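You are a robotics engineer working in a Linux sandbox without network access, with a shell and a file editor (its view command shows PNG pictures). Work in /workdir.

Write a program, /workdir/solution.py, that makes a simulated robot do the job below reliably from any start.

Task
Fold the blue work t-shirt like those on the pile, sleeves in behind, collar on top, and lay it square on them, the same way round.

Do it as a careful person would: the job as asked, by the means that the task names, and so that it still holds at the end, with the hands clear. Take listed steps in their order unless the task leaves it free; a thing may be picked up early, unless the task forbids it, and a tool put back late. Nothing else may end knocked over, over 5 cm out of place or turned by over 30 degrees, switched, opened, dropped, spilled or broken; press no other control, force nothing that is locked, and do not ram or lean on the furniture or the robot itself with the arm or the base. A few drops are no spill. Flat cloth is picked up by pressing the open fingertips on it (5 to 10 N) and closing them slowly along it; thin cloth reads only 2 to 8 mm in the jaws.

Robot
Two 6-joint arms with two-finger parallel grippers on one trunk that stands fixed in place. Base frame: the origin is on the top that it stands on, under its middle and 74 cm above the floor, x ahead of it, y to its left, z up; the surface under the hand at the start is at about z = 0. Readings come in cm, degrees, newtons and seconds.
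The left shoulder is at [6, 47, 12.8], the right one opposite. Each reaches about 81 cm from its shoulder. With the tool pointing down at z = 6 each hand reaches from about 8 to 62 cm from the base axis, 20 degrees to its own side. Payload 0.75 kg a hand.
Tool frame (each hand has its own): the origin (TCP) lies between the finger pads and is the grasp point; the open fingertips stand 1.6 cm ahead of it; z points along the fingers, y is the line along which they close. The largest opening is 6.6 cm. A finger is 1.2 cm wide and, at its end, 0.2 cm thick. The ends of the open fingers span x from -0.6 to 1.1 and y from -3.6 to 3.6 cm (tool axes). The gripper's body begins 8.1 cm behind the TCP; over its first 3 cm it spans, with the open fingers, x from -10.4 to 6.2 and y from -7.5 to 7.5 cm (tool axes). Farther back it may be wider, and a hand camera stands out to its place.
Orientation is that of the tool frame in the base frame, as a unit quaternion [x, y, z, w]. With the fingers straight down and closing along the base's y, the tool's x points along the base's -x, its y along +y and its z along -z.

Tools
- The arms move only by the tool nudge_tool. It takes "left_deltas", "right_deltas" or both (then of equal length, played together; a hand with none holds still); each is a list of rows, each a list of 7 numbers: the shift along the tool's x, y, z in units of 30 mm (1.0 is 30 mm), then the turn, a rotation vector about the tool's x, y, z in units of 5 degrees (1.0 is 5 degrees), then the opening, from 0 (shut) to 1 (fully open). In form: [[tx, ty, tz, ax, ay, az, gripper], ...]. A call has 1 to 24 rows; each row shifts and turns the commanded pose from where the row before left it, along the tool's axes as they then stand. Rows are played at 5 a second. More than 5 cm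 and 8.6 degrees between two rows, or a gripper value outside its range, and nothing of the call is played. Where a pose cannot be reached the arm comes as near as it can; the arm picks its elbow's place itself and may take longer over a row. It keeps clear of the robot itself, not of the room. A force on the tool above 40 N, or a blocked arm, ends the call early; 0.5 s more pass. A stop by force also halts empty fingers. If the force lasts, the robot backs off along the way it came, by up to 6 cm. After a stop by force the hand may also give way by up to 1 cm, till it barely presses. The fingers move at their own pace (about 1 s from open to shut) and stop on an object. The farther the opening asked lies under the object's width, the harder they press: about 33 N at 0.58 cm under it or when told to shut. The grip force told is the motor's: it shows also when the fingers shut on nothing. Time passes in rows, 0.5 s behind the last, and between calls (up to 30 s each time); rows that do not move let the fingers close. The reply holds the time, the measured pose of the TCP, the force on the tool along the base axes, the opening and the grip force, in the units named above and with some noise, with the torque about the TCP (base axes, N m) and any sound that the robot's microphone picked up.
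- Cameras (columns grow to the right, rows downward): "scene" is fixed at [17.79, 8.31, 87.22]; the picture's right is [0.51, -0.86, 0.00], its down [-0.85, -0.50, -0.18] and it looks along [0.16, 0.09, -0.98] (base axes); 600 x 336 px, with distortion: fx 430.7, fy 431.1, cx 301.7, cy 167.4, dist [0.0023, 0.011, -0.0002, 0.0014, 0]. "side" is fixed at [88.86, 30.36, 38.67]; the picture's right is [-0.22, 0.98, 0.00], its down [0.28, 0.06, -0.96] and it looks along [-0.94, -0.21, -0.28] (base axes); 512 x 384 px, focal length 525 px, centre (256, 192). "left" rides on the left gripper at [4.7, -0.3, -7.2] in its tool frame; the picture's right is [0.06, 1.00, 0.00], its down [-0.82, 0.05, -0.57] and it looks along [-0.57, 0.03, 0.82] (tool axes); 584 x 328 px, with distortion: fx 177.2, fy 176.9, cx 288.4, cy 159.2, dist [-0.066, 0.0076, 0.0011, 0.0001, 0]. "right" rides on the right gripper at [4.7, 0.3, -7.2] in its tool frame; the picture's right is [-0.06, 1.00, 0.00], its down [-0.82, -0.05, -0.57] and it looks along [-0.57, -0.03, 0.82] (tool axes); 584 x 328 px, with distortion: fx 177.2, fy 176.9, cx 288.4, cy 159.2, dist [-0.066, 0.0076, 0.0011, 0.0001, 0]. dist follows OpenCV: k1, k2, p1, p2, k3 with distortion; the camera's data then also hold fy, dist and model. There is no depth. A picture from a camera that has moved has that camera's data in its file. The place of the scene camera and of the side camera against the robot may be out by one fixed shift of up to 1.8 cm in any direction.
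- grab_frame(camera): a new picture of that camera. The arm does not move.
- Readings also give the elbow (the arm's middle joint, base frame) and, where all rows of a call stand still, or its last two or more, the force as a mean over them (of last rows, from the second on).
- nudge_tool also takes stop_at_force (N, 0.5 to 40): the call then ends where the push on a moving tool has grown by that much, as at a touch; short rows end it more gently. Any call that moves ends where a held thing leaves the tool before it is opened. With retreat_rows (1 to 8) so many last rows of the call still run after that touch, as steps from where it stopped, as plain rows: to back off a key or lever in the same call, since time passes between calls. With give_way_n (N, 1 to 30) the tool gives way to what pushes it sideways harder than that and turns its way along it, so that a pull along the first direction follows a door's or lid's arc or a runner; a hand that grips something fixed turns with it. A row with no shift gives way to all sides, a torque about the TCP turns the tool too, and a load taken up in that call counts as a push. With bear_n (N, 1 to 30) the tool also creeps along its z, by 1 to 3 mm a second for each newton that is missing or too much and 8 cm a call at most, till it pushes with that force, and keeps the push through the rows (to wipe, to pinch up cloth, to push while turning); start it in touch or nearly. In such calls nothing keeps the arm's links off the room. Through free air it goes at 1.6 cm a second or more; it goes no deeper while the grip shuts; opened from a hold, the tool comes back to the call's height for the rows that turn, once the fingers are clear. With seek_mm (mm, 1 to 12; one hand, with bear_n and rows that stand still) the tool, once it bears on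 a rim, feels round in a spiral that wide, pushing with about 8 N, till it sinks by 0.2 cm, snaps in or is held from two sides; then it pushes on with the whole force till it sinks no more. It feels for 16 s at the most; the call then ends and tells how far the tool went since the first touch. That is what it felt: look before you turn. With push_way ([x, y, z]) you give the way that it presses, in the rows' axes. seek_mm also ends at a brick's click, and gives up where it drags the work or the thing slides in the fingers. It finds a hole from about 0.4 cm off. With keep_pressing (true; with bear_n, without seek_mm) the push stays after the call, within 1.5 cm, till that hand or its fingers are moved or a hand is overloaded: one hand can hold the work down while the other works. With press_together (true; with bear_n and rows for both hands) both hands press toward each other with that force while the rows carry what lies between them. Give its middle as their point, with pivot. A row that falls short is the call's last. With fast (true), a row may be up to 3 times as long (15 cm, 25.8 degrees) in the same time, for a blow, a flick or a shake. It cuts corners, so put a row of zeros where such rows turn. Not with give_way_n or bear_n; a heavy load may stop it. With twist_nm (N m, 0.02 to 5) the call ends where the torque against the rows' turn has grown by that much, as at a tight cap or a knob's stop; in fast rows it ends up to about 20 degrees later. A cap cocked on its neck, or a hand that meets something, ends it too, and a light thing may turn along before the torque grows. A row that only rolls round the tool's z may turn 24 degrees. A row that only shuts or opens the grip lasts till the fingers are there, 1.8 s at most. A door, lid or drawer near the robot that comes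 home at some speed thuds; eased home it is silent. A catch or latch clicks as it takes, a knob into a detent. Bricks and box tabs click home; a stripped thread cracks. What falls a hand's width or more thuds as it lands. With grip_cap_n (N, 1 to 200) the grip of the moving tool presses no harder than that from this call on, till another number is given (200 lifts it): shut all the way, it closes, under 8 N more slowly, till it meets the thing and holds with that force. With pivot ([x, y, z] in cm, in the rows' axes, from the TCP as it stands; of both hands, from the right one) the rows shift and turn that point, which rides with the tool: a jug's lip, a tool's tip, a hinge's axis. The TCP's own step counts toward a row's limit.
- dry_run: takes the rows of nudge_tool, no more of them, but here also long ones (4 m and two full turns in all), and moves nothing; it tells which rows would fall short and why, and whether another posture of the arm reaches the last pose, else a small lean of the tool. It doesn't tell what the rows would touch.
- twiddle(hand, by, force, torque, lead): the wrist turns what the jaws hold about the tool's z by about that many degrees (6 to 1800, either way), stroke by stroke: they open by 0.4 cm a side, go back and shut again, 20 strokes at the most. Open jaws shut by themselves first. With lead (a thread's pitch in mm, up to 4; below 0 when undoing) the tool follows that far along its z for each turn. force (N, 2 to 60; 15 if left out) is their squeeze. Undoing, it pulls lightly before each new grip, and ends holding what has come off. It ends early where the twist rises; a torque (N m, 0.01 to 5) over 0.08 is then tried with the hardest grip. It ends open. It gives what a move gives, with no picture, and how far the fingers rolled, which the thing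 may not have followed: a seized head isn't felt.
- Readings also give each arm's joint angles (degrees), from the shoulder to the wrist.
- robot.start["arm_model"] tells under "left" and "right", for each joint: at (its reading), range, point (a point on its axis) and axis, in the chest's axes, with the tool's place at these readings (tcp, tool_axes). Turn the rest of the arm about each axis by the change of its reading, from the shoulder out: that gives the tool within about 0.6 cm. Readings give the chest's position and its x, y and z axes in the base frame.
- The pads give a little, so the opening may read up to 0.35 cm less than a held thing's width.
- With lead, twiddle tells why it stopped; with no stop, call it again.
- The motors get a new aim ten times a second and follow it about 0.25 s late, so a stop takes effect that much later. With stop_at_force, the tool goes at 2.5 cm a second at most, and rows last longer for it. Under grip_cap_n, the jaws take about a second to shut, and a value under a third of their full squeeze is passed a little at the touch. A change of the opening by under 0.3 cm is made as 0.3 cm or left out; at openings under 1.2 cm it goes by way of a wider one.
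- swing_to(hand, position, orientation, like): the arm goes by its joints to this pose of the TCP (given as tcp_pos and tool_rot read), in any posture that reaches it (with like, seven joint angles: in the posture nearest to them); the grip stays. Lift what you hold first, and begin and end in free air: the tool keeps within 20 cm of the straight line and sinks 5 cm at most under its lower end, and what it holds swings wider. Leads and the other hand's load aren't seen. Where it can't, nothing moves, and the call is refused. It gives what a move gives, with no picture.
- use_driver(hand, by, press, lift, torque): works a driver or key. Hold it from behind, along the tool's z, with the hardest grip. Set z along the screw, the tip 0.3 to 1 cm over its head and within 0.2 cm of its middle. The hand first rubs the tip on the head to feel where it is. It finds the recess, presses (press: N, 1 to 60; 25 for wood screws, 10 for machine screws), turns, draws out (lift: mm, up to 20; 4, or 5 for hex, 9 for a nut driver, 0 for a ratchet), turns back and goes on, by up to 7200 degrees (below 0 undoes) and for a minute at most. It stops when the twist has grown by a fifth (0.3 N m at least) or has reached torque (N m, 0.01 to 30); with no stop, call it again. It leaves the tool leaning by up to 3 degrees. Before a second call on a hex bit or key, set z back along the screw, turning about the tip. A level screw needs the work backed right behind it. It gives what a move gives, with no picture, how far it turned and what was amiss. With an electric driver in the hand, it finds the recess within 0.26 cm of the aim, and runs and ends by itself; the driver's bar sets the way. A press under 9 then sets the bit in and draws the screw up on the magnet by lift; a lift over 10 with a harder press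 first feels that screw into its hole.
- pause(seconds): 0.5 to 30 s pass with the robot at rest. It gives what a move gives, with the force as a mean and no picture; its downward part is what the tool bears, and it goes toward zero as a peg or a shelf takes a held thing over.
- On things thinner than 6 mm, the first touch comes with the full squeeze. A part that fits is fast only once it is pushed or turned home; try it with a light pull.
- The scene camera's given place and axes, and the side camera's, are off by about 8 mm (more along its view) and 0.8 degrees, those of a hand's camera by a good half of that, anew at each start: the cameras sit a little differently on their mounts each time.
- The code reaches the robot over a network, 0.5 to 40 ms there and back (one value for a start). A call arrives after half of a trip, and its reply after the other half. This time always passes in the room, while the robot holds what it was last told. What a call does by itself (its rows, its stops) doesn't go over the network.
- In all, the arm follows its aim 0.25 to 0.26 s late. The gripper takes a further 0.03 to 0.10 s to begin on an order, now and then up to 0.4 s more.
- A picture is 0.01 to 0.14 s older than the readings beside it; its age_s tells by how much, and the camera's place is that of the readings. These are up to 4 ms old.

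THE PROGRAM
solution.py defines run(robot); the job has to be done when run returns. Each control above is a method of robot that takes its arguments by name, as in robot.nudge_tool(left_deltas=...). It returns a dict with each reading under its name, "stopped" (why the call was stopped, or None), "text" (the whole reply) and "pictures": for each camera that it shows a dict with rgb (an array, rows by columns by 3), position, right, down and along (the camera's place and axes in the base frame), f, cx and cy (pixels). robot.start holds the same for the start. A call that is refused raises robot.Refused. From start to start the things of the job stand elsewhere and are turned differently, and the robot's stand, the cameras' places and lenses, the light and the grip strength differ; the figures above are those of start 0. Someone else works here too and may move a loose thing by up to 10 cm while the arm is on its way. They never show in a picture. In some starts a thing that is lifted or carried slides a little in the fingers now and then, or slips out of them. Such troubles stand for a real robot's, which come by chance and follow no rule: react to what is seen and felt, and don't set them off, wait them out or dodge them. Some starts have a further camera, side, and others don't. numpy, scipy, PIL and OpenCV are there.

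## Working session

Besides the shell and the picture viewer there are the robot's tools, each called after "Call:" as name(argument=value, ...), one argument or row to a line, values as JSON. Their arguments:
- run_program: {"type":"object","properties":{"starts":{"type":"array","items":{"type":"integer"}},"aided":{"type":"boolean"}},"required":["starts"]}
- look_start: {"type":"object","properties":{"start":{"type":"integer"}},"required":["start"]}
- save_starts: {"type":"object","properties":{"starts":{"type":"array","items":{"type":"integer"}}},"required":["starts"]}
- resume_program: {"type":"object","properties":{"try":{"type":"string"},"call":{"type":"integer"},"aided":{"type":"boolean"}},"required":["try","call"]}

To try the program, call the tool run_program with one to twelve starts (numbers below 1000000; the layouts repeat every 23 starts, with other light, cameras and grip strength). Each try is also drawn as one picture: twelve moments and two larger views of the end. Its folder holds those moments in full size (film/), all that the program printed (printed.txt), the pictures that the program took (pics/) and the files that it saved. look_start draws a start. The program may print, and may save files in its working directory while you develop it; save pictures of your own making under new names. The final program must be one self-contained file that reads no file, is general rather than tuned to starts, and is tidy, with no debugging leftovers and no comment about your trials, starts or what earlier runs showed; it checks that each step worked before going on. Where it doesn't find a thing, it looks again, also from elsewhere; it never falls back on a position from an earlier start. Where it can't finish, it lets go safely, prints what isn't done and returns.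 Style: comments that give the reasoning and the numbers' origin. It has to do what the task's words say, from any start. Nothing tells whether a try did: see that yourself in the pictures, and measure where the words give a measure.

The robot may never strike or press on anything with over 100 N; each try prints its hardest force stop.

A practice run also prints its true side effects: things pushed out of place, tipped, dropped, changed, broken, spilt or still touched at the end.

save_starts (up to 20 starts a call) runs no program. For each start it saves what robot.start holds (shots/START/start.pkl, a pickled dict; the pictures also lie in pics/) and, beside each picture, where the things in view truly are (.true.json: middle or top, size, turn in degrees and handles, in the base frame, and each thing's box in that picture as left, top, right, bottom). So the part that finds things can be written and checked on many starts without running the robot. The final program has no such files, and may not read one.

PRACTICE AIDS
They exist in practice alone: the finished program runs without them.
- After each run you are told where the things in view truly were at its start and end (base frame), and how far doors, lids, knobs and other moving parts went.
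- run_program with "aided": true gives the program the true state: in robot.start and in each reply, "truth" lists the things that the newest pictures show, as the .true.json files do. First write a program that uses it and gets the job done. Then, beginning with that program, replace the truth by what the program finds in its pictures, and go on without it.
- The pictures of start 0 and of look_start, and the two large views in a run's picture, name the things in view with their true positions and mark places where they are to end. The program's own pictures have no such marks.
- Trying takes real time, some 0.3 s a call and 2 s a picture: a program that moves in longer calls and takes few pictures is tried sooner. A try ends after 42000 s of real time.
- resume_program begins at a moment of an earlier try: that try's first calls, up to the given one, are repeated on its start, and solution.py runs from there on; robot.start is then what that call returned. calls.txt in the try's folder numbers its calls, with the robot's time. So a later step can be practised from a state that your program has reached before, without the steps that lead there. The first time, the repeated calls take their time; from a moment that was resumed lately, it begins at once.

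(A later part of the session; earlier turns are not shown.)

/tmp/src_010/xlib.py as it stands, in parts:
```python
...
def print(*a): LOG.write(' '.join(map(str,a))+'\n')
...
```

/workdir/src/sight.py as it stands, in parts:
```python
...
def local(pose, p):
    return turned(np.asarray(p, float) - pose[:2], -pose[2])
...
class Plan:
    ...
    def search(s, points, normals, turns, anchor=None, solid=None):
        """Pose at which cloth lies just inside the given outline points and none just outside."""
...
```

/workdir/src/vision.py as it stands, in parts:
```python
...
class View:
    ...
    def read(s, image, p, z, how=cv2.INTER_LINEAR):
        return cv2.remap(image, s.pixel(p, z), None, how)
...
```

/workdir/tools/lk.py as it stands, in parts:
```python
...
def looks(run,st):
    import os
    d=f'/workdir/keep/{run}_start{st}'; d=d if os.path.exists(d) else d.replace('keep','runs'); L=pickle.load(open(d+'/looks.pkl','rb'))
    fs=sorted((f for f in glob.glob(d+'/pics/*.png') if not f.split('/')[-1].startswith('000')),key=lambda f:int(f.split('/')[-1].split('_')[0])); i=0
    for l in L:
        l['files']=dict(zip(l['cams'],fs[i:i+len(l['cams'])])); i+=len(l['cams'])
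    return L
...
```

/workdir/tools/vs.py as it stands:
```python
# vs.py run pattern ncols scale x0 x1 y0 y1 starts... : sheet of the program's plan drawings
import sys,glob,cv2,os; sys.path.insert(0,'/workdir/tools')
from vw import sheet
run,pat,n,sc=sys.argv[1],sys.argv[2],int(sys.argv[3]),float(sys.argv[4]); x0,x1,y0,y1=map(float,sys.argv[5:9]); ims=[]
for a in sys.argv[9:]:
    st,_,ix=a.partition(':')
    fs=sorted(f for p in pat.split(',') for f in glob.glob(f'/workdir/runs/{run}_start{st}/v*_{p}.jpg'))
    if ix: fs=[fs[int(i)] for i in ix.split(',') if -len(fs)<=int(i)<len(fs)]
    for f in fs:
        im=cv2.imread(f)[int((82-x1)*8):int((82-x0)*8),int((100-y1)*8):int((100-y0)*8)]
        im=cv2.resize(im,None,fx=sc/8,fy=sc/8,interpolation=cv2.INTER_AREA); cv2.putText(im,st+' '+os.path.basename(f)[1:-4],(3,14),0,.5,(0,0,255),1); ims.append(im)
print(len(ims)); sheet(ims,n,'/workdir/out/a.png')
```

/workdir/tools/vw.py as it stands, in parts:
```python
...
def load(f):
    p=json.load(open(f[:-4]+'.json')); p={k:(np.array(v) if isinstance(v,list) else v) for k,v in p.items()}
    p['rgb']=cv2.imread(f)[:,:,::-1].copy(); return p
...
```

```bash
cd /workdir; for s in 71 81 87; do echo == $s; grep -B5 -A1 "STOPPED push" keep/025_start$s/log.txt | grep -v truth | cut -c1-260; done; grep -E "# lay | far | done " keep/025_start*/log.txt | cut -c10-260
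```

```text
== 71
  # pile [36.6, 24.7, 2.4] wanted [36.6, 24.7, 2.4] 1
  # shove [36.6, 24.7, 2.4] [0.0, -5.0, 9.0, 4.0] P goal [39.0, 47.6, -90.0]
t=160.7 w=1678 n=10 P[18.6, 19.0, 4.2, 2.4] t0 e[0.4, 0.3, -0.5] F[2.0, -2.0, 5.0] o6.6
t=162.4 w=1681 n=8 P[25.9, 19.1, 2.3, 5.9] t0 e[-4.9, -0.3, -0.4] F[-1.0, 0.0, 6.0] o6.45
    >> ['stopped in row 6 (right hand): the force on the tool passed its limit at 48 N (the readings are from after the stop); the commanded pose is now the measured one']
STOPPED push stopped in row 6 (right hand): the force on the tool passed its limit at 48 N (the readings are from after the stop); the commanded pose is now the measured one
t=164.8 w=1682 n=9 P[30.0, 50.0, 40.0, -90.0] t4 e[-0.6, 0.7, -0.6] F[-5.0, -0.0, -10.0] o6.6
== 81
  # pile [36.8, 19.7, -2.0] wanted [37.2, 19.7, 0.1] 1
  # shove [36.8, 19.7, -2.0] [0.0, 11.0, -18.0, 2.0] P goal [27.0, 13.3, -87.9]
t=209.6 w=2661 n=13 P[19.0, 31.3, 4.2, -2.0] t14 e[0.5, 0.0, 0.2] F[1.0, -1.0, 6.0] o6.57
t=211.2 w=2670 n=7 P[24.6, 31.5, 2.1, -5.9] t14 e[-2.6, -0.1, 0.0] F[5.0, -5.0, 2.0] o6.54
    >> ['stopped in row 6 (right hand): the force on the tool passed its limit at 50 N (the readings are from after the stop); the commanded pose is now the measured one']
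STOPPED push stopped in row 6 (right hand): the force on the tool passed its limit at 50 N (the readings are from after the stop); the commanded pose is now the measured one
t=213.5 w=2677 n=8 P[30.0, 50.0, 40.0, -90.0] t4 e[-0.1, 0.0, -0.4] F[-4.0, -2.0, -8.0] o6.57
== 87
  # pile [33.2, 2.7, -48.3] wanted [32.7, 1.6, -50.1] 1
  # shove [33.2, 2.7, -48.3] [2.0, 5.0, 0.0, 22.0] N goal [24.5, 21.7, -85.4]
t=195.5 w=2283 n=10 N[41.6, -14.2, 4.2, 131.7] t14 e[0.1, -0.0, 0.3] F[2.0, 1.0, 4.0] o6.59
t=199.8 w=2355 n=19 N[21.1, 6.8, 2.1, 96.3] t14 e[3.0, -3.0, 0.1] F[5.0, 12.0, 2.0] o6.6
    >> ['stopped in row 19 (left hand): the force on the tool passed its limit at 40 N (the readings are from after the stop); the commanded pose is now the measured one']
STOPPED push stopped in row 19 (left hand): the force on the tool passed its limit at 40 N (the readings are from after the stop); the commanded pose is now the measured one
t=202.5 w=2376 n=11 N[30.0, -50.0, 40.0, 90.0] t4 e[-0.5, -0.5, -0.4] F[-6.0, 1.0, -11.0] o6.59
start69/log.txt:  # lay 0 False (8, 8) [0.8, -3.5]
start69/log.txt:  # 14 far {'reach': [13.31, 13.86], 'neck': [35.77, 42.11, 6.88]} area 868 dots []
start69/log.txt:  # lay 1 True (8, 8) [0.8, -3.5]
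start69/log.txt:  # 18 far {'reach': [13.2, 14.34], 'neck': [35.77, 42.11, 6.88]} area 876 dots []
start69/log.txt:  # 19 done {'pile': [37.81, 24.41, 8.01], 'off': [-0.62, -0.89, -1.19], 'beyond': [0.16, 0.23, -6.61, -1.55]} area 810 dots []
start70/log.txt:    >> ["right hand out of reach, approached as far as the arm can: row 10 (row 10: the arm would meet the robot's body; short by 0.3 cm and 1.0 degrees)"]
start71/log.txt:    >> ["left hand out of reach, approached as far as the arm can: row 11 (row 11: the arm would meet the robot's body; short by 1.2 cm and 5.0 degrees)"]
start71/log.txt:  # lay 0 False (8, 36) [0.8, -3.5]
start71/log.txt:  # 28 far {'reach': [14.82, 14.16], 'neck': [38.57, 41.43, -8.52]} area 912 dots []
start71/log.txt:  # lay 1 True (8, 36) [0.8, -3.5]
start71/log.txt:  # 32 far {'reach': [15.46, 14.41], 'neck': [38.57, 41.43, -8.52]} area 928 dots []
start71/log.txt:  # lay 2 True (8, 36) [-1.5, -3.5]
start71/log.txt:  # 36 far {'reach': [14.36, 13.42], 'neck': [38.57, 41.43, -8.52]} area 902 dots []
start71/log.txt:  # 37 done {'pile': [35.65, 23.94, -7.95], 'off': [-1.28, 1.81, 10.44], 'beyond': [-1.37, 0.65, -4.05, -0.07]} area 994 dots []
start76/log.txt:  # lay 0 True (8, 8) [0.8, -3.5]
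start76/log.txt:  # 24 far {'reach': [13.0, 14.47], 'neck': [38.38, 41.97, 2.83]} area 784 dots []
start76/log.txt:  # lay 1 False (8, 8) [0.8, -3.5]
start76/log.txt:  # 28 far {'reach': [13.3, 15.01], 'neck': [38.38, 41.97, 2.83]} area 796 dots []
start76/log.txt:  # 29 done {'pile': [39.05, 24.51, 3.57], 'off': [-0.59, 0.02, -2.27], 'beyond': [0.54, 0.53, -0.13, -1.29]} area 964 dots []
start78/log.txt:    >> ["right hand out of reach, approached as far as the arm can: row 9 (row 9: the arm would meet the robot's body; short by 0.3 cm and 0.0 degrees)"]
start78/log.txt:    >> ["right hand out of reach, approached as far as the arm can: row 9 (row 9: the arm would meet the robot's body; short by 0.5 cm and 0.0 degrees)"]
start81/log.txt:  # lay 0 False (8, 8) [0.8, -3.5]
start81/log.txt:  # 15 far {'reach': [14.71, 13.4], 'neck': [38.28, 43.45, 0.14]} area 922 dots []
start81/log.txt:  # lay 1 True (8, 8) [0.8, -3.5]
start81/log.txt:  # 19 far {'reach': [15.2, 14.65], 'neck': [38.28, 43.45, 0.14]} area 938 dots []
start81/log.txt:  # lay 2 True (8, 8) [-1.1, -3.9]
start81/log.txt:  # 23 far {'reach': [13.96, 14.4], 'neck': [38.28, 43.45, 0.14]} area 926 dots []
start81/log.txt:  # 24 done {'pile': [38.14, 25.83, -1.16], 'off': [0.68, -0.7, -0.41], 'beyond': [0.1, -0.98, -3.83, -0.08]} area 841 dots []
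start86/log.txt:  # lay 0 True (8, 36) [0.8, -3.5]
start86/log.txt:  # 16 far {'reach': [14.07, 13.68], 'neck': [36.65, 43.54, 1.81]} area 911 dots []
start86/log.txt:  # lay 1 False (8, 36) [0.8, -3.5]
start86/log.txt:  # 20 far {'reach': [13.78, 13.93], 'neck': [36.65, 43.54, 1.81]} area 910 dots []
start86/log.txt:  # 21 done {'pile': [37.22, 26.23, 2.57], 'off': [1.59, -0.52, -9.33], 'beyond': [-0.93, -0.07, -4.53, 0.3]} area 815 dots []
start87/log.txt:  # lay 0 False (8, 36) [0.8, -3.5]
start87/log.txt:  # 16 far {'reach': [14.27, 14.11], 'neck': [35.9, 42.12, 1.79]} area 1131 dots []
start87/log.txt:  # lay 1 True (8, 36) [0.8, -3.5]
start87/log.txt:  # 20 far {'reach': [14.63, 15.07], 'neck': [35.9, 42.12, 1.79]} area 1162 dots []
start87/log.txt:  # 21 done {'pile': [36.37, 24.42, 0.07], 'off': [-0.77, -0.29, -6.7], 'beyond': [0.61, -0.62, -3.7, -0.14]} area 991 dots []
start91/log.txt:    >> ["right hand out of reach, approached as far as the arm can: row 9 (row 9: the arm would meet the robot's body; short by 0.9 cm and 0.0 degrees)"]
```

```bash
cd /workdir; cat > tools/pz.py <<'E'
import re,sys,glob,numpy as np
rows=[]
for d in sorted(glob.glob('keep/02[345]_start*')):
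    L=open(d+'/log.txt').read().split('\n')
    for i,l in enumerate(L):
        if '# shove' in l:
            T=[x for x in L[i+1:i+6] if x.startswith('t=')][:2]
            stop=any('STOPPED push' in x for x in L[i+1:i+6])
            m=[re.search(r'([PN])\[(.*?)\] t(\d+) e\[(.*?)\] F\[(.*?)\]',x) for x in T]
            if len(m)<2: continue
            g=lambda k,j:np.array(eval(m[k].group(j)))
            h=m[0].group(1); sh=np.array([6,47 if h=='P' else -47])
            p0,p1=g(0,2),g(1,2); dirn=(p1[:2]-p0[:2]); dirn/=np.linalg.norm(dirn)+1e-9; out=(p0[:2]-sh); r=np.linalg.norm(out); out/=r
            rows.append((d[5:],stop,r,np.linalg.norm(p1[:2]-sh),dirn@out,int(m[1].group(3)),g(0,4)[2],p1[2],p1[2]+g(1,4)[2],*g(1,5),g(1,4)[:2]@dirn))
R=np.array([r[1:] for r in rows],float)
print(len(R),'stops',R[:,0].sum())
for r in rows:
    if r[1] or r[11]>14 or np.hypot(r[9],r[10])>20: print(r[0],np.round(r[1:],1).tolist())
for lo,hi in((15,30),(30,40),(40,50),(50,70)):
  for a,b in((-1,-.4),(-.4,.4),(.4,1.1)):
    k=(R[:,2]>=lo)&(R[:,2]<hi)&(R[:,3]>=a)&(R[:,3]<b)&(R[:,0]==0)
    if k.sum(): print(lo,a,k.sum(),'ez0',R[k,5].mean().round(2),'zread',np.percentile(R[k,7],[10,50,90]).round(2),'ez',np.percentile(R[k,7]-R[k,6],[10,50,90]).round(2),'Fz',np.percentile(R[k,10],[10,50,90]).round(0),'lag',np.percentile(R[k,11],[10,50,90]).round(1))
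E
python3 tools/pz.py
```

```text
227 stops 7.0
023_start103 [0.0, 56.1, 52.3, -0.4, 0.0, 0.3, 2.3, 1.6, 20.0, -6.0, 2.0, -2.1]
023_start24 [0.0, 47.3, 63.8, 0.9, 15.0, 0.5, 2.1, 2.1, -16.0, -23.0, 0.0, -0.2]
023_start27 [0.0, 58.8, 52.1, -0.7, 0.0, 0.5, 2.3, 1.6, 20.0, -7.0, -1.0, -0.7]
023_start39 [1.0, 58.2, 55.1, -0.4, 0.0, 0.5, 2.3, 2.1, -24.0, 8.0, -1.0, -11.8]
023_start40 [0.0, 59.0, 53.4, -0.6, 0.0, 0.3, 2.3, 1.6, 21.0, -7.0, 1.0, -1.6]
023_start40 [0.0, 50.3, 64.4, 1.0, 19.0, 0.4, 2.1, 2.1, -12.0, -23.0, 7.0, -0.7]
023_start40 [0.0, 53.6, 48.0, -1.0, 14.0, 0.2, 2.1, 1.6, 20.0, -6.0, -0.0, -0.4]
023_start41 [0.0, 31.7, 56.0, 0.3, 14.0, -0.0, 2.1, 2.1, -14.0, 15.0, 4.0, -1.3]
023_start41 [1.0, 48.6, 54.3, -0.2, 14.0, 0.3, 2.1, 2.2, 3.0, 13.0, 4.0, -4.1]
024_start48 [0.0, 58.7, 54.4, -0.6, 0.0, -0.1, 2.3, 1.8, 11.0, -21.0, 2.0, -2.2]
024_start56 [0.0, 59.2, 53.8, -0.7, 0.0, -0.2, 2.3, 1.6, 20.0, -7.0, 2.0, -1.0]
024_start62 [0.0, 54.9, 50.4, -0.6, 0.0, 0.3, 2.3, 1.8, 20.0, -4.0, -0.0, -1.3]
024_start62 [1.0, 55.2, 33.6, -1.0, 0.0, 0.2, 2.3, 2.0, -18.0, 0.0, 0.0, -20.4]
024_start62 [0.0, 58.9, 53.9, -0.9, 0.0, -0.2, 2.3, 1.8, 17.0, -18.0, 2.0, -0.5]
024_start62 [1.0, 59.5, 49.9, -0.9, 0.0, -0.0, 2.3, 1.8, -23.0, 9.0, -1.0, -9.8]
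024_start62 [0.0, 52.5, 48.2, -0.8, 0.0, 0.2, 2.3, 1.8, 9.0, -18.0, 0.0, -0.9]
025_start70 [0.0, 58.0, 53.5, -0.6, 0.0, -0.0, 2.3, 1.8, 21.0, -6.0, 2.0, -2.0]
025_start71 [1.0, 30.7, 34.3, 0.4, 0.0, -0.5, 2.3, 1.9, -1.0, 0.0, 6.0, -4.9]
025_start72 [0.0, 58.9, 52.1, -1.0, 0.0, 0.4, 2.3, 1.7, 20.0, -10.0, 0.0, -0.3]
025_start76 [0.0, 59.6, 51.0, -1.0, 0.0, 0.2, 2.3, 1.7, 12.0, -17.0, -0.0, -0.2]
025_start81 [1.0, 20.4, 24.2, 0.6, 14.0, 0.2, 2.1, 2.1, 5.0, -5.0, 2.0, -2.6]
025_start81 [0.0, 50.4, 60.6, 1.0, 14.0, 0.4, 2.1, 1.9, -17.0, -20.0, -1.0, -0.6]
025_start81 [0.0, 54.9, 49.0, -0.8, 14.0, -0.4, 2.1, 1.4, 21.0, -9.0, 0.0, -0.7]
025_start87 [0.0, 54.4, 49.8, -0.9, 14.0, 0.0, 2.1, 1.5, 12.0, -23.0, 3.0, -0.6]
025_start87 [1.0, 48.4, 55.9, -0.0, 14.0, 0.3, 2.1, 2.2, 5.0, 12.0, 2.0, -4.2]
15 -1 53 ez0 0.22 zread [1.8 2.2 2.3] ez [-0.38 -0.1   0.  ] Fz [-3. -2.  2.] lag [-0.5 -0.3  0.1]
15 -0.4 6 ez0 0.07 zread [2.1 2.2 2.3] ez [-0.2 -0.1  0. ] Fz [-2.  2.  4.] lag [-0.6 -0.3 -0. ]
15 0.4 1 ez0 0.2 zread [2.2 2.2 2.2] ez [-0.1 -0.1 -0.1] Fz [1. 1. 1.] lag [-0. -0. -0.]
30 -1 60 ez0 0.05 zread [1.7  1.95 2.4 ] ez [-0.6 -0.3  0.1] Fz [-4. -3.  2.] lag [-0.7 -0.2 -0.1]
30 -0.4 21 ez0 0.12 zread [1.8 2.  2.3] ez [-0.5 -0.1  0. ] Fz [-2.  1.  3.] lag [-0.8 -0.2 -0.1]
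30 0.4 7 ez0 0.2 zread [1.88 2.3  2.4 ] ez [-0.42  0.    0.1 ] Fz [0. 2. 3.] lag [-0.5 -0.3 -0.1]
40 -1 22 ez0 0.11 zread [1.51 1.7  2.16] ez [-0.69 -0.5  -0.12] Fz [-3.  0.  6.] lag [-2.3 -0.6 -0.3]
40 -0.4 11 ez0 0.15 zread [1.8 2.1 2.5] ez [-0.3  0.   0.2] Fz [0. 2. 3.] lag [-2.5 -0.4 -0.2]
40 0.4 12 ez0 0.17 zread [1.81 2.1  2.3 ] ez [-0.3  -0.15  0.1 ] Fz [1. 1. 5.] lag [-1.2 -0.4 -0.3]
50 -1 15 ez0 0.2 zread [1.6  1.7  1.92] ez [-0.7  -0.6  -0.38] Fz [0. 2. 2.] lag [-2.1 -1.  -0.4]
50 -0.4 6 ez0 0.42 zread [1.95 2.1  2.15] ez [-0.15  0.    0.05] Fz [1. 2. 3.] lag [-1.2 -1.  -0.4]
50 0.4 6 ez0 0.38 zread [1.9  2.05 2.15] ez [-0.2  -0.05  0.05] Fz [-0.  0.  4.] lag [-0.7 -0.6 -0.2]
```

```bash
cd /workdir; python3 tools/nt.py 025 69 71 76 81 86 87 | cut -c1-250; cat tools/nt.py | head -40; python3 tools/vs.py 025 done 3 12 10 66 0 56 69 71 76 81 86 87
```

```text
69 19 age 0 neck [-1.4, 14.7] corners [[-15.8, 12.5], [13.4, 13.4], [-14.1, -19.6], [13.5, -16.9]] mid [-0.9, -3.1] 7.1 top 11.8 None None
{'name': 'folded blue t-shirt', 'centre': [35.6, 59.8, 4.9], 'size': [28.6, 37.2, 2.0], 'yaw': 93.0, 'tilt': 0, 'foot_top_z': [3.9, 5.9]} {'name': 'blue work t-shirt', 'centre': [38.1, 23.2, 7.1], 'corners': [[21.7, 37.2, 6.6], [26.7, 5.4, 7.7], [53.
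71 37 age 0 neck [0.9, 14.2] corners [[-10.2, 14.2], [14.2, 10.7], [-13.3, -19.2], [10.2, -15.6]] mid [-0.8, -1.0] 7.7 top 12.3 None None
76 29 age 0 neck [-0.2, 16.2] corners [[-16.5, 12.6], [13.6, 13.7], [-13.2, -19.2], [13.0, -16.1]] mid [-0.9, -2.7] 7.3 top 12.0 None None
81 24 age 0 neck [0.8, 15.5] corners [[-10.4, 16.8], [14.1, 13.1], [-12.7, -16.8], [14.2, -17.9]] mid [0.4, -2.4] 7.2 top 10.2 None None
86 21 age 0 neck [1.7, 14.8] corners [[-14.3, 14.5], [13.9, 12.3], [-11.3, -16.9], [11.9, -19.0]] mid [-0.2, -2.6] 7.3 top 12.0 None None
87 21 age 0 neck [1.3, 16.0] corners [[-13.2, 15.6], [14.5, 13.1], [-12.4, -16.1], [13.4, -18.6]] mid [0.3, -1.5] 7.1 top 9.7 None None
# nt.py run starts: the packet against the top slab (truth)
import sys,pickle,numpy as np,re
sys.path.insert(0,'/workdir/src')
from sight import local,wrap
for st in sys.argv[2:]:
    L=pickle.load(open(f'/workdir/runs/{sys.argv[1]}_start{st}/looks.pkl','rb'))
    slab=None
    for i,l in enumerate(L):
        t=l['truth']
        if 'slab2' in t or 'slab2.0' in t: slab=t.get('slab2',t.get('slab2.0')); age=i
        if l['tag']=='done' and slab:
            p=np.r_[slab['centre'][:2],slab['yaw']]; te=t['tee']; sd=l['side']
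            f=lambda q:np.round(local(p,np.array(q)[:2])*[sd if sd>0 else -1,1],1).tolist()
            c=sorted([f(q) for q in te['corners']],key=lambda q:(q[1]<0,q[0]))
            print(st,i,'age',i-age,'neck',f(te['neck']),'corners',c,'mid',f(te['centre']),te['centre'][2],'top',te['top_z'],te.get('size'),te.get('yaw'))
    if st==sys.argv[2]: print(slab, te)
6
```

View /workdir/out/a.png

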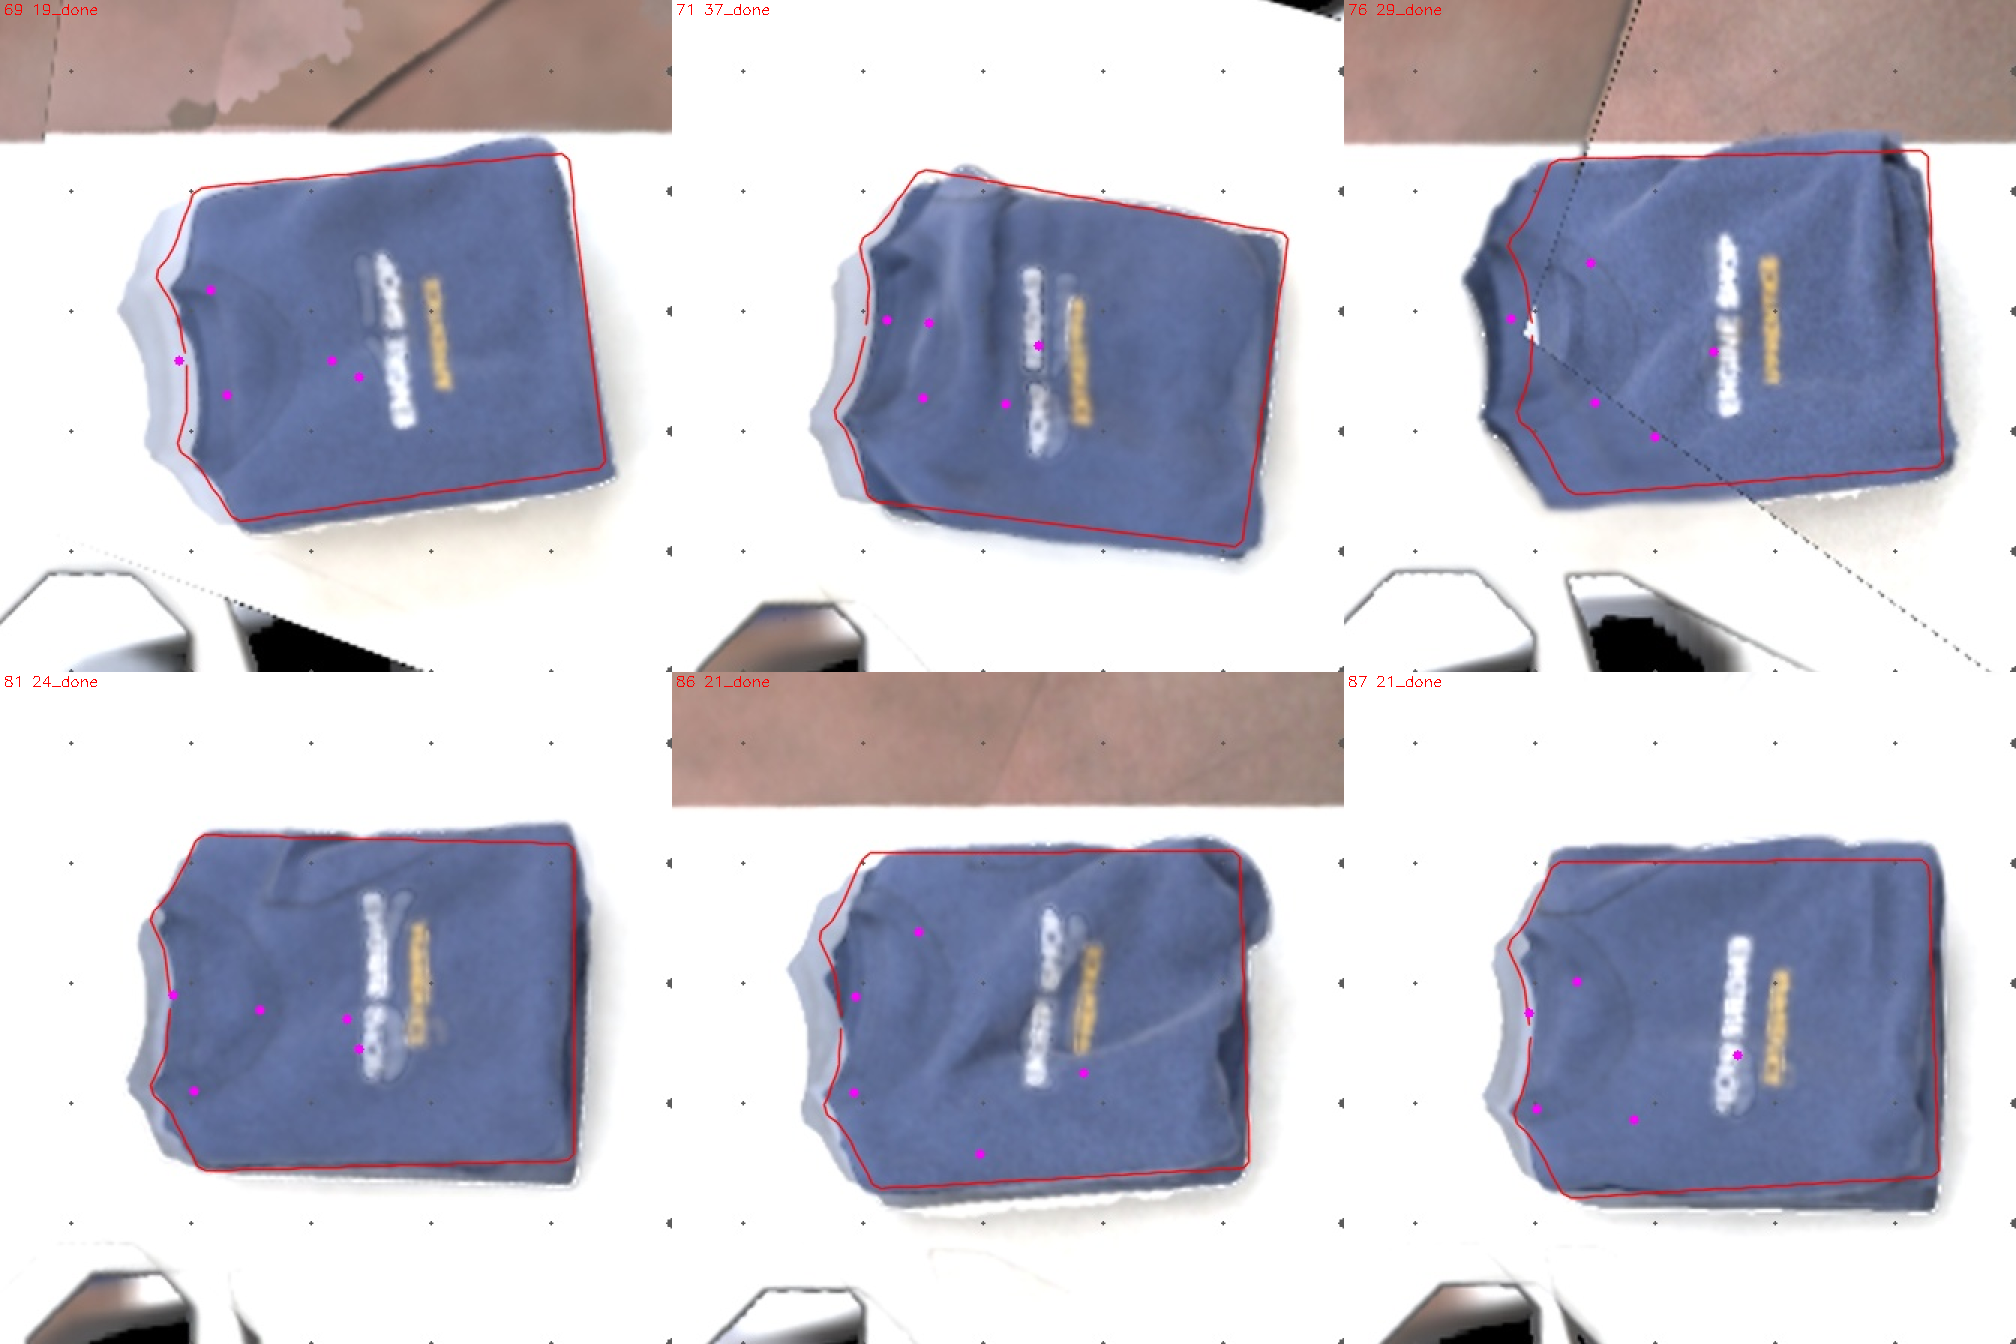

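```bash
cd /workdir; cat tools/lk.py | head -30; python3 tools/lk.py 025 end side 3 660 0,0.25,1,1 69 71 76 81 86 87
```

```text
import pickle,glob,re,sys; sys.path[:0]=['/workdir/tools','/workdir/src']
from vw import *
def looks(run,st):
    import os
    d=f'/workdir/keep/{run}_start{st}'; d=d if os.path.exists(d) else d.replace('keep','runs'); L=pickle.load(open(d+'/looks.pkl','rb'))
    fs=sorted((f for f in glob.glob(d+'/pics/*.png') if not f.split('/')[-1].startswith('000')),key=lambda f:int(f.split('/')[-1].split('_')[0])); i=0
    for l in L:
        l['files']=dict(zip(l['cams'],fs[i:i+len(l['cams'])])); i+=len(l['cams'])
    return L
if __name__=='__main__':
    # lk.py run tags cams ncols width [crop l,t,r,b fractions] starts
    run,tags,cams,n,w,crop=sys.argv[1],sys.argv[2].split(','),sys.argv[3].split(','),int(sys.argv[4]),int(sys.argv[5]),list(map(float,sys.argv[6].split(','))); ims=[]
    for st in sys.argv[7:]:
        for c in cams:
            for k,l in enumerate(looks(run,st)):
                if l['tag'] in tags and c in l['files']:
                    im=cv2.imread(l['files'][c]); H,W=im.shape[:2]; im=im[int(crop[1]*H):int(crop[3]*H),int(crop[0]*W):int(crop[2]*W)]
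                    im=np.clip(im*(200/np.percentile(im,97)),0,255).astype(np.uint8)
                    im=cv2.resize(im,(w,int(w*im.shape[0]/im.shape[1])),interpolation=cv2.INTER_AREA); cv2.putText(im,f"{st} {k} {l['tag']}",(3,14),0,.5,(0,0,255),1); ims.append(im)
    print(len(ims)); sheet(ims,n,'/workdir/out/a.png')
6
```

View /workdir/out/a.png

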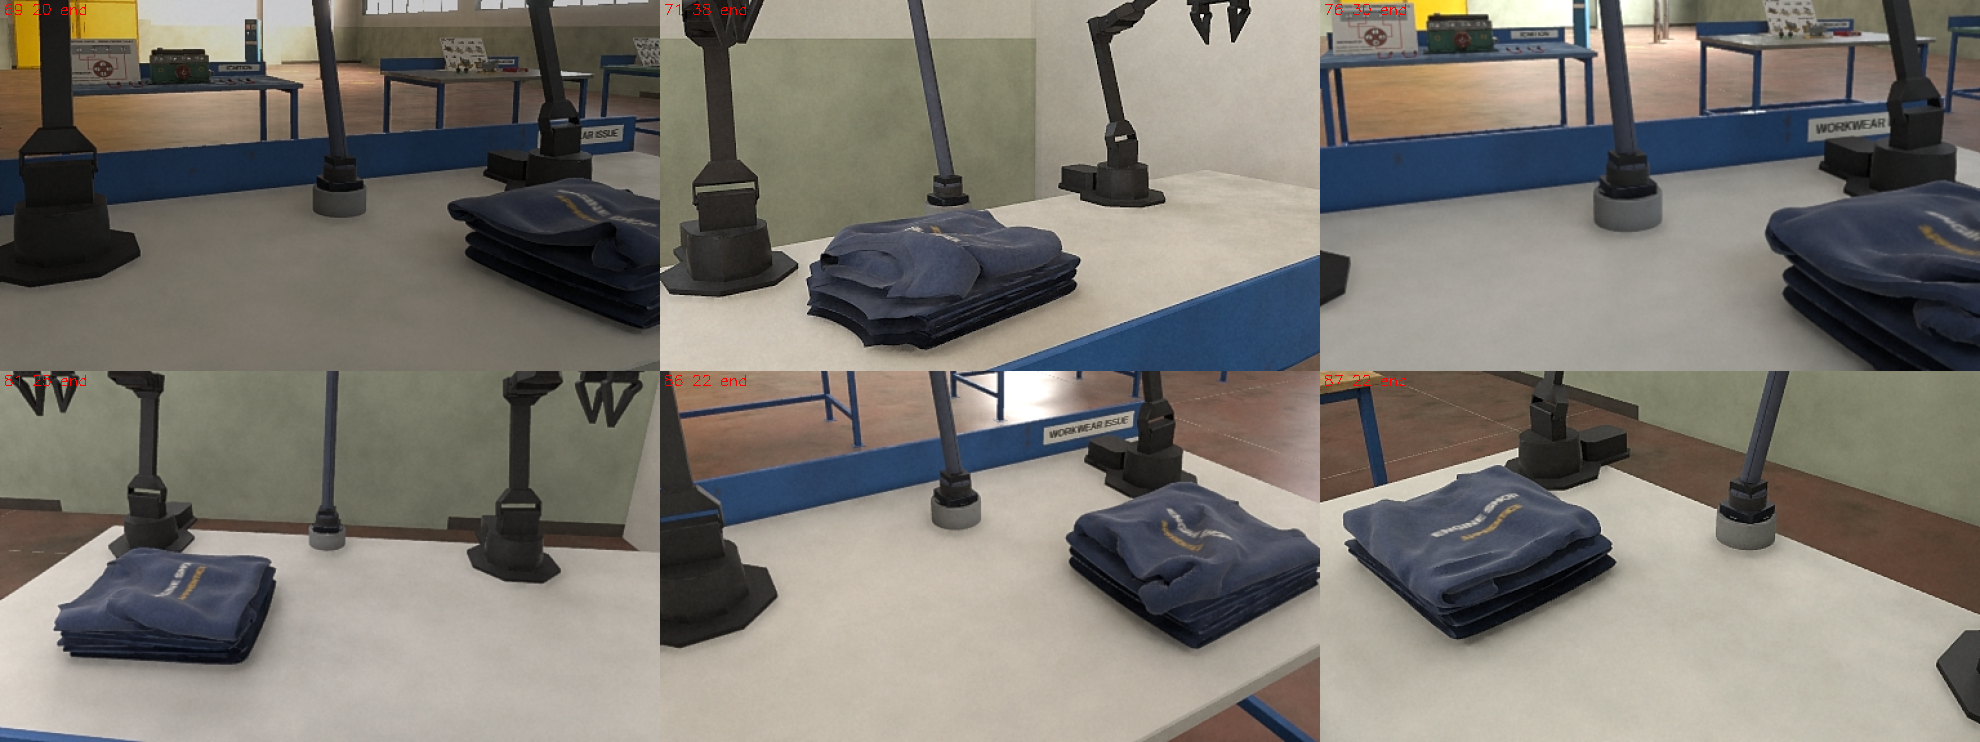

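```bash
cd /workdir; python3 tools/lk.py 025 above,reverse,down side 6 330 0.1,0,1,1 86 87 81 71 69 76
```

```text
42
```

View /workdir/out/a.png

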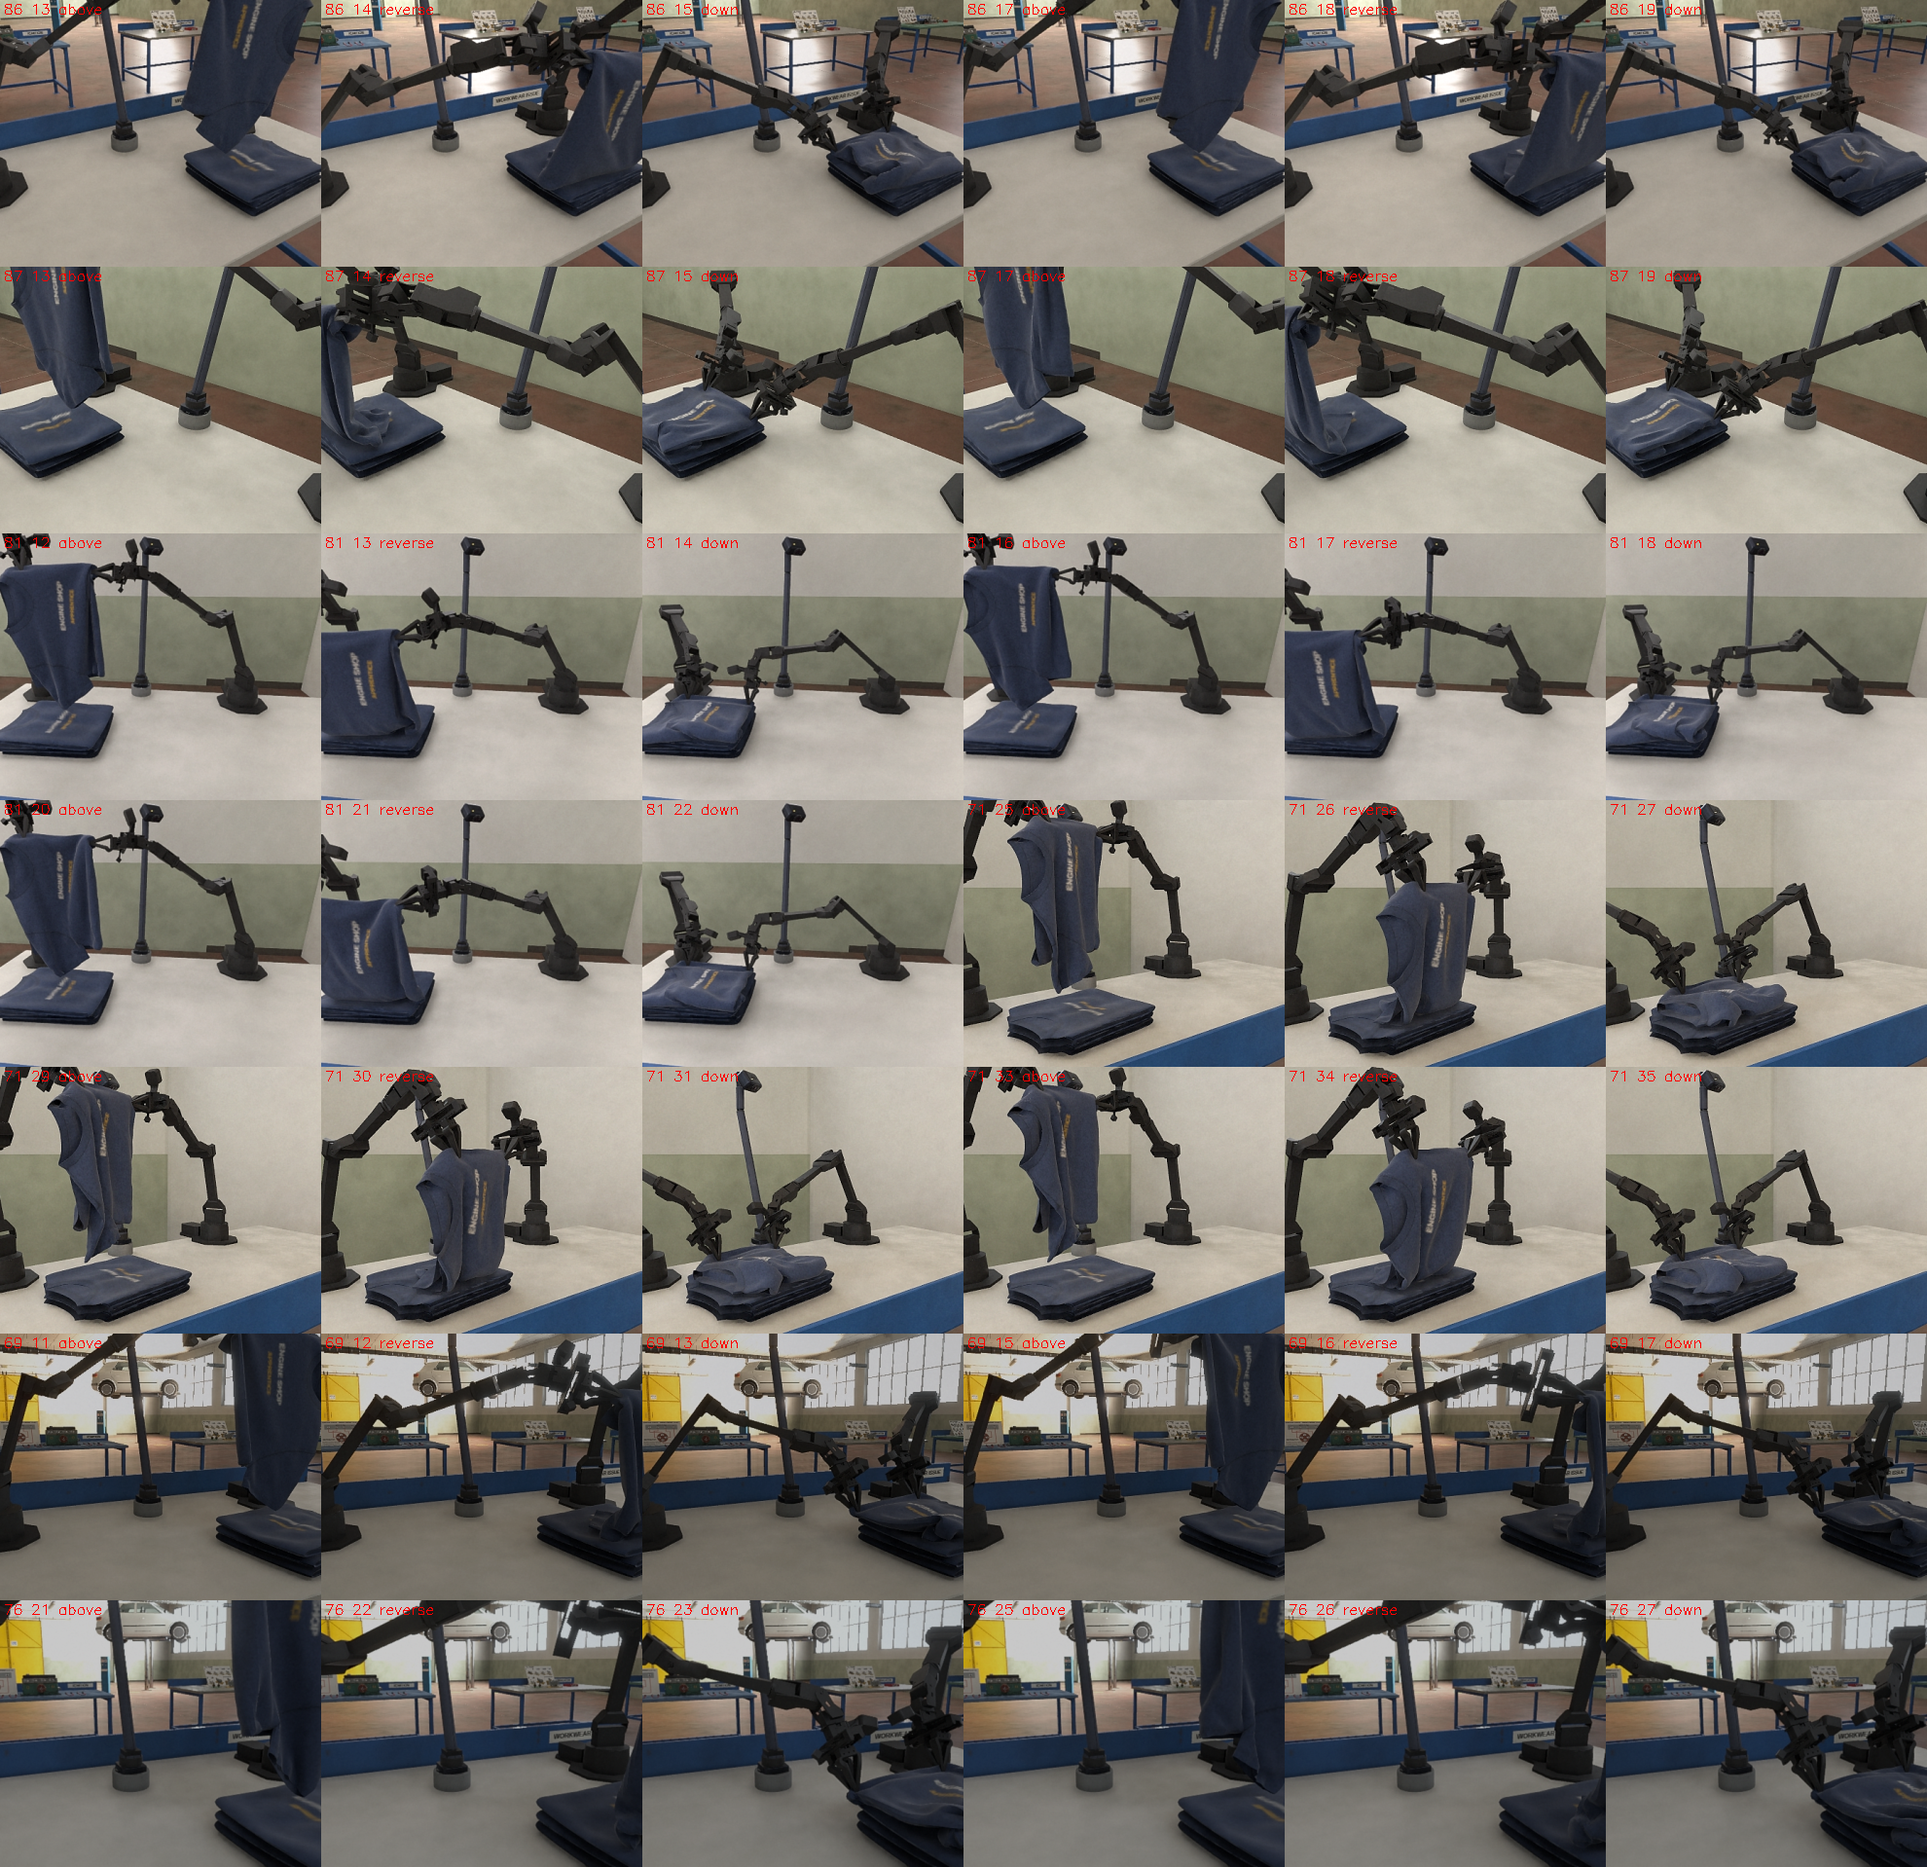

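```bash
cd /workdir; cat > tools/ear.py <<'E'
import sys,pickle,numpy as np,re,glob
sys.path.insert(0,'/workdir/src')
from sight import local,wrap
for d in sorted(sum((glob.glob(f'/workdir/keep/{r}_start*') for r in sys.argv[1:]),[])):
    L=pickle.load(open(d+'/looks.pkl','rb')); log=open(d+'/log.txt').read()
    slab=None
    for i,l in enumerate(L):
        t=l['truth']
        if 'slab2' in t or 'slab2.0' in t: slab=t.get('slab2',t.get('slab2.0'))
        if l['tag']=='done' and slab:
            pre=log[:log.index(f'# {i} done')]
            hold=re.findall(r'# hold (.*)',pre)[-1]; db=re.findall(r"doubled .*'length': ([\d.]+).*'ink': (\[.*?\]).*'left': (\[.*?\]), 'right': (\[.*?\])",pre)[-1]
            p=np.r_[slab['centre'][:2],slab['yaw']]; te=t['tee']; sd=l['side']
            f=lambda q:np.round(local(p,np.array(q)[:2])*[sd,1],1).tolist()
            c=sorted([f(q) for q in te['corners']],key=lambda q:(q[1]<0,q[0]))
            print(d[14:].replace('start',''),'AB'[sd<0],hold,'L',db[0],'R',np.round(eval(db[3]),0)[1:],'| top',te['top_z'],'neck',f(te['neck']),'c',str(c).replace(' ',''))
E
python3 tools/ear.py 023 024 025
```

```text
Traceback (most recent call last):
  File "/workdir/tools/ear.py", line 12, in <module>
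    hold=re.findall(r'# hold (.*)',pre)[-1]; db=re.findall(r"doubled .*'length': ([\d.]+).*'ink': (\[.*?\]).*'left': (\[.*?\]), 'right': (\[.*?\])",pre)[-1]
         ~~~~~~~~~~~~~~~~~~~~~~~~~~~~~~^^^^
IndexError: list index out of range
```

```bash
cd /workdir; sed -i "s/hold=re.findall(r'# hold (.\*)',pre)\[-1\]/hold=(['?']+re.findall(r'# hold (.*)',pre))[-1]/" tools/ear.py; python3 tools/ear.py 024 025; python3 tools/ear.py 023 2>&1 | tail -12
```

```text
024_47 A 0.76 0.81 [-14.2, -7.0] [-14.2, -31.2] L 33.47 R [30. 24.] | top 11.1 neck [0.4, 15.9] c [[-13.5,15.5],[13.9,14.5],[-11.1,-17.6],[14.0,-17.5]]
024_48 B 0.62 0.62 [-14.2, -10.3] [-14.2, -32.1] L 35.6 R [28. 24.] | top 12.3 neck [0.5, 15.0] c [[-13.3,15.3],[15.0,11.5],[-13.8,-16.9],[15.4,-17.0]]
024_55 A 0.74 0.52 [-14.2, -9.5] [-14.2, -33.2] L 33.59 R [30. 23.] | top 9.8 neck [-2.5, 17.0] c [[-16.6,13.1],[12.0,16.1],[-13.0,-18.3],[16.0,-14.6]]
024_56 A 0.7 0.61 [-14.2, -8.2] [-14.2, -33.1] L 34.52 R [28. 23.] | top 10.3 neck [0.4, 15.6] c [[-13.7,14.4],[12.1,13.4],[-12.6,-18.3],[17.9,-15.7]]
024_58 B 0.64 0.48 [-14.2, -7.4] [-14.2, -31.6] L 34.15 R [30. 24.] | top 12.0 neck [0.1, 15.0] c [[-12.9,15.7],[14.1,13.0],[-13.0,-16.5],[14.4,-14.1]]
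024_60 B 0.78 0.72 [-14.2, -9.3] [-14.2, -32.4] L 35.17 R [29. 24.] | top 11.2 neck [1.1, 15.2] c [[-12.6,14.7],[13.9,13.3],[-13.2,-16.9],[15.2,-17.2]]
024_62 A 0.7 0.63 [-14.2, -7.9] [-14.2, -33.7] L 34.2 R [24. 22.] | top 11.3 neck [0.1, 15.6] c [[-13.8,13.7],[13.7,12.2],[-13.8,-18.2],[18.2,-15.9]]
024_62 A 0.65 0.63 [-14.2, -12.2] [-14.2, -34.1] L 35.24 R [37. 23.] | top 10.5 neck [0.2, 14.0] c [[-14.9,13.2],[14.0,14.0],[-13.8,-17.8],[15.9,-16.5]]
025_69 A 0.64 0.7 [-14.2, -8.7] [-14.2, -33.7] L 34.84 R [24. 23.] | top 11.8 neck [-1.4, 14.7] c [[-15.8,12.5],[13.4,13.4],[-14.1,-19.6],[13.5,-16.9]]
025_71 B 0.88 0.36 [-14.2, -14.3] [-14.2, -35.3] L 36.26 R [26. 23.] | top 12.3 neck [0.9, 14.2] c [[-10.2,14.2],[14.2,10.7],[-13.3,-19.2],[10.2,-15.6]]
025_76 A 0.73 0.42 [-14.2, -9.3] [-14.2, -34.0] L 34.73 R [39. 23.] | top 12.0 neck [-0.2, 16.2] c [[-16.5,12.6],[13.6,13.7],[-13.2,-19.2],[13.0,-16.1]]
025_81 B 0.65 0.87 [-14.2, -9.8] [-14.2, -32.2] L 35.37 R [30. 24.] | top 10.2 neck [0.8, 15.5] c [[-10.4,16.8],[14.1,13.1],[-12.7,-16.8],[14.2,-17.9]]
025_86 A 0.63 0.46 [-14.2, -9.3] [-14.2, -32.4] L 34.98 R [31. 24.] | top 12.0 neck [1.7, 14.8] c [[-14.3,14.5],[13.9,12.3],[-11.3,-16.9],[11.9,-19.0]]
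025_87 B 0.59 0.65 [-14.2, -8.7] [-14.2, -31.6] L 34.75 R [30. 24.] | top 9.7 neck [1.3, 16.0] c [[-13.2,15.6],[14.5,13.1],[-12.4,-16.1],[13.4,-18.6]]
023_103 A ? L 36.28 R [45. 24.] | top 11.5 neck [0.2, 14.7] c [[-13.0,14.3],[13.2,14.2],[-13.0,-16.9],[15.4,-17.3]]
023_24 A ? L 36.83 R [27. 24.] | top 11.7 neck [4.5, 13.3] c [[-13.6,10.2],[11.8,13.0],[-12.1,-19.6],[15.0,-18.5]]
023_25 B ? L 38.55 R [27. 24.] | top 11.9 neck [-0.3, 13.5] c [[-13.7,9.3],[7.4,16.4],[-13.4,-20.8],[17.9,-16.4]]
023_27 A ? L 36.28 R [41. 22.] | top 10.9 neck [2.4, 8.7] c [[-14.9,5.7],[11.1,14.5],[-12.2,-20.4],[15.3,-17.6]]
023_37 B ? L 36.25 R [32. 24.] | top 13.1 neck [1.0, 14.7] c [[-14.6,13.7],[9.0,16.0],[-14.3,-16.5],[12.5,-16.6]]
023_39 A ? L 37.97 R [49. 24.] | top 11.7 neck [2.2, 14.4] c [[-11.5,14.9],[12.9,14.2],[-13.9,-18.1],[14.6,-17.8]]
023_40 A ? L 36.9 R [42. 24.] | top 11.4 neck [0.7, 13.0] c [[-13.4,13.9],[11.0,14.2],[-12.1,-17.7],[16.5,-15.9]]
023_41 B ? L 39.43 R [24. 23.] | top 12.7 neck [1.7, 9.4] c [[-12.5,8.9],[14.5,9.7],[-12.3,-21.2],[12.9,-15.8]]
```

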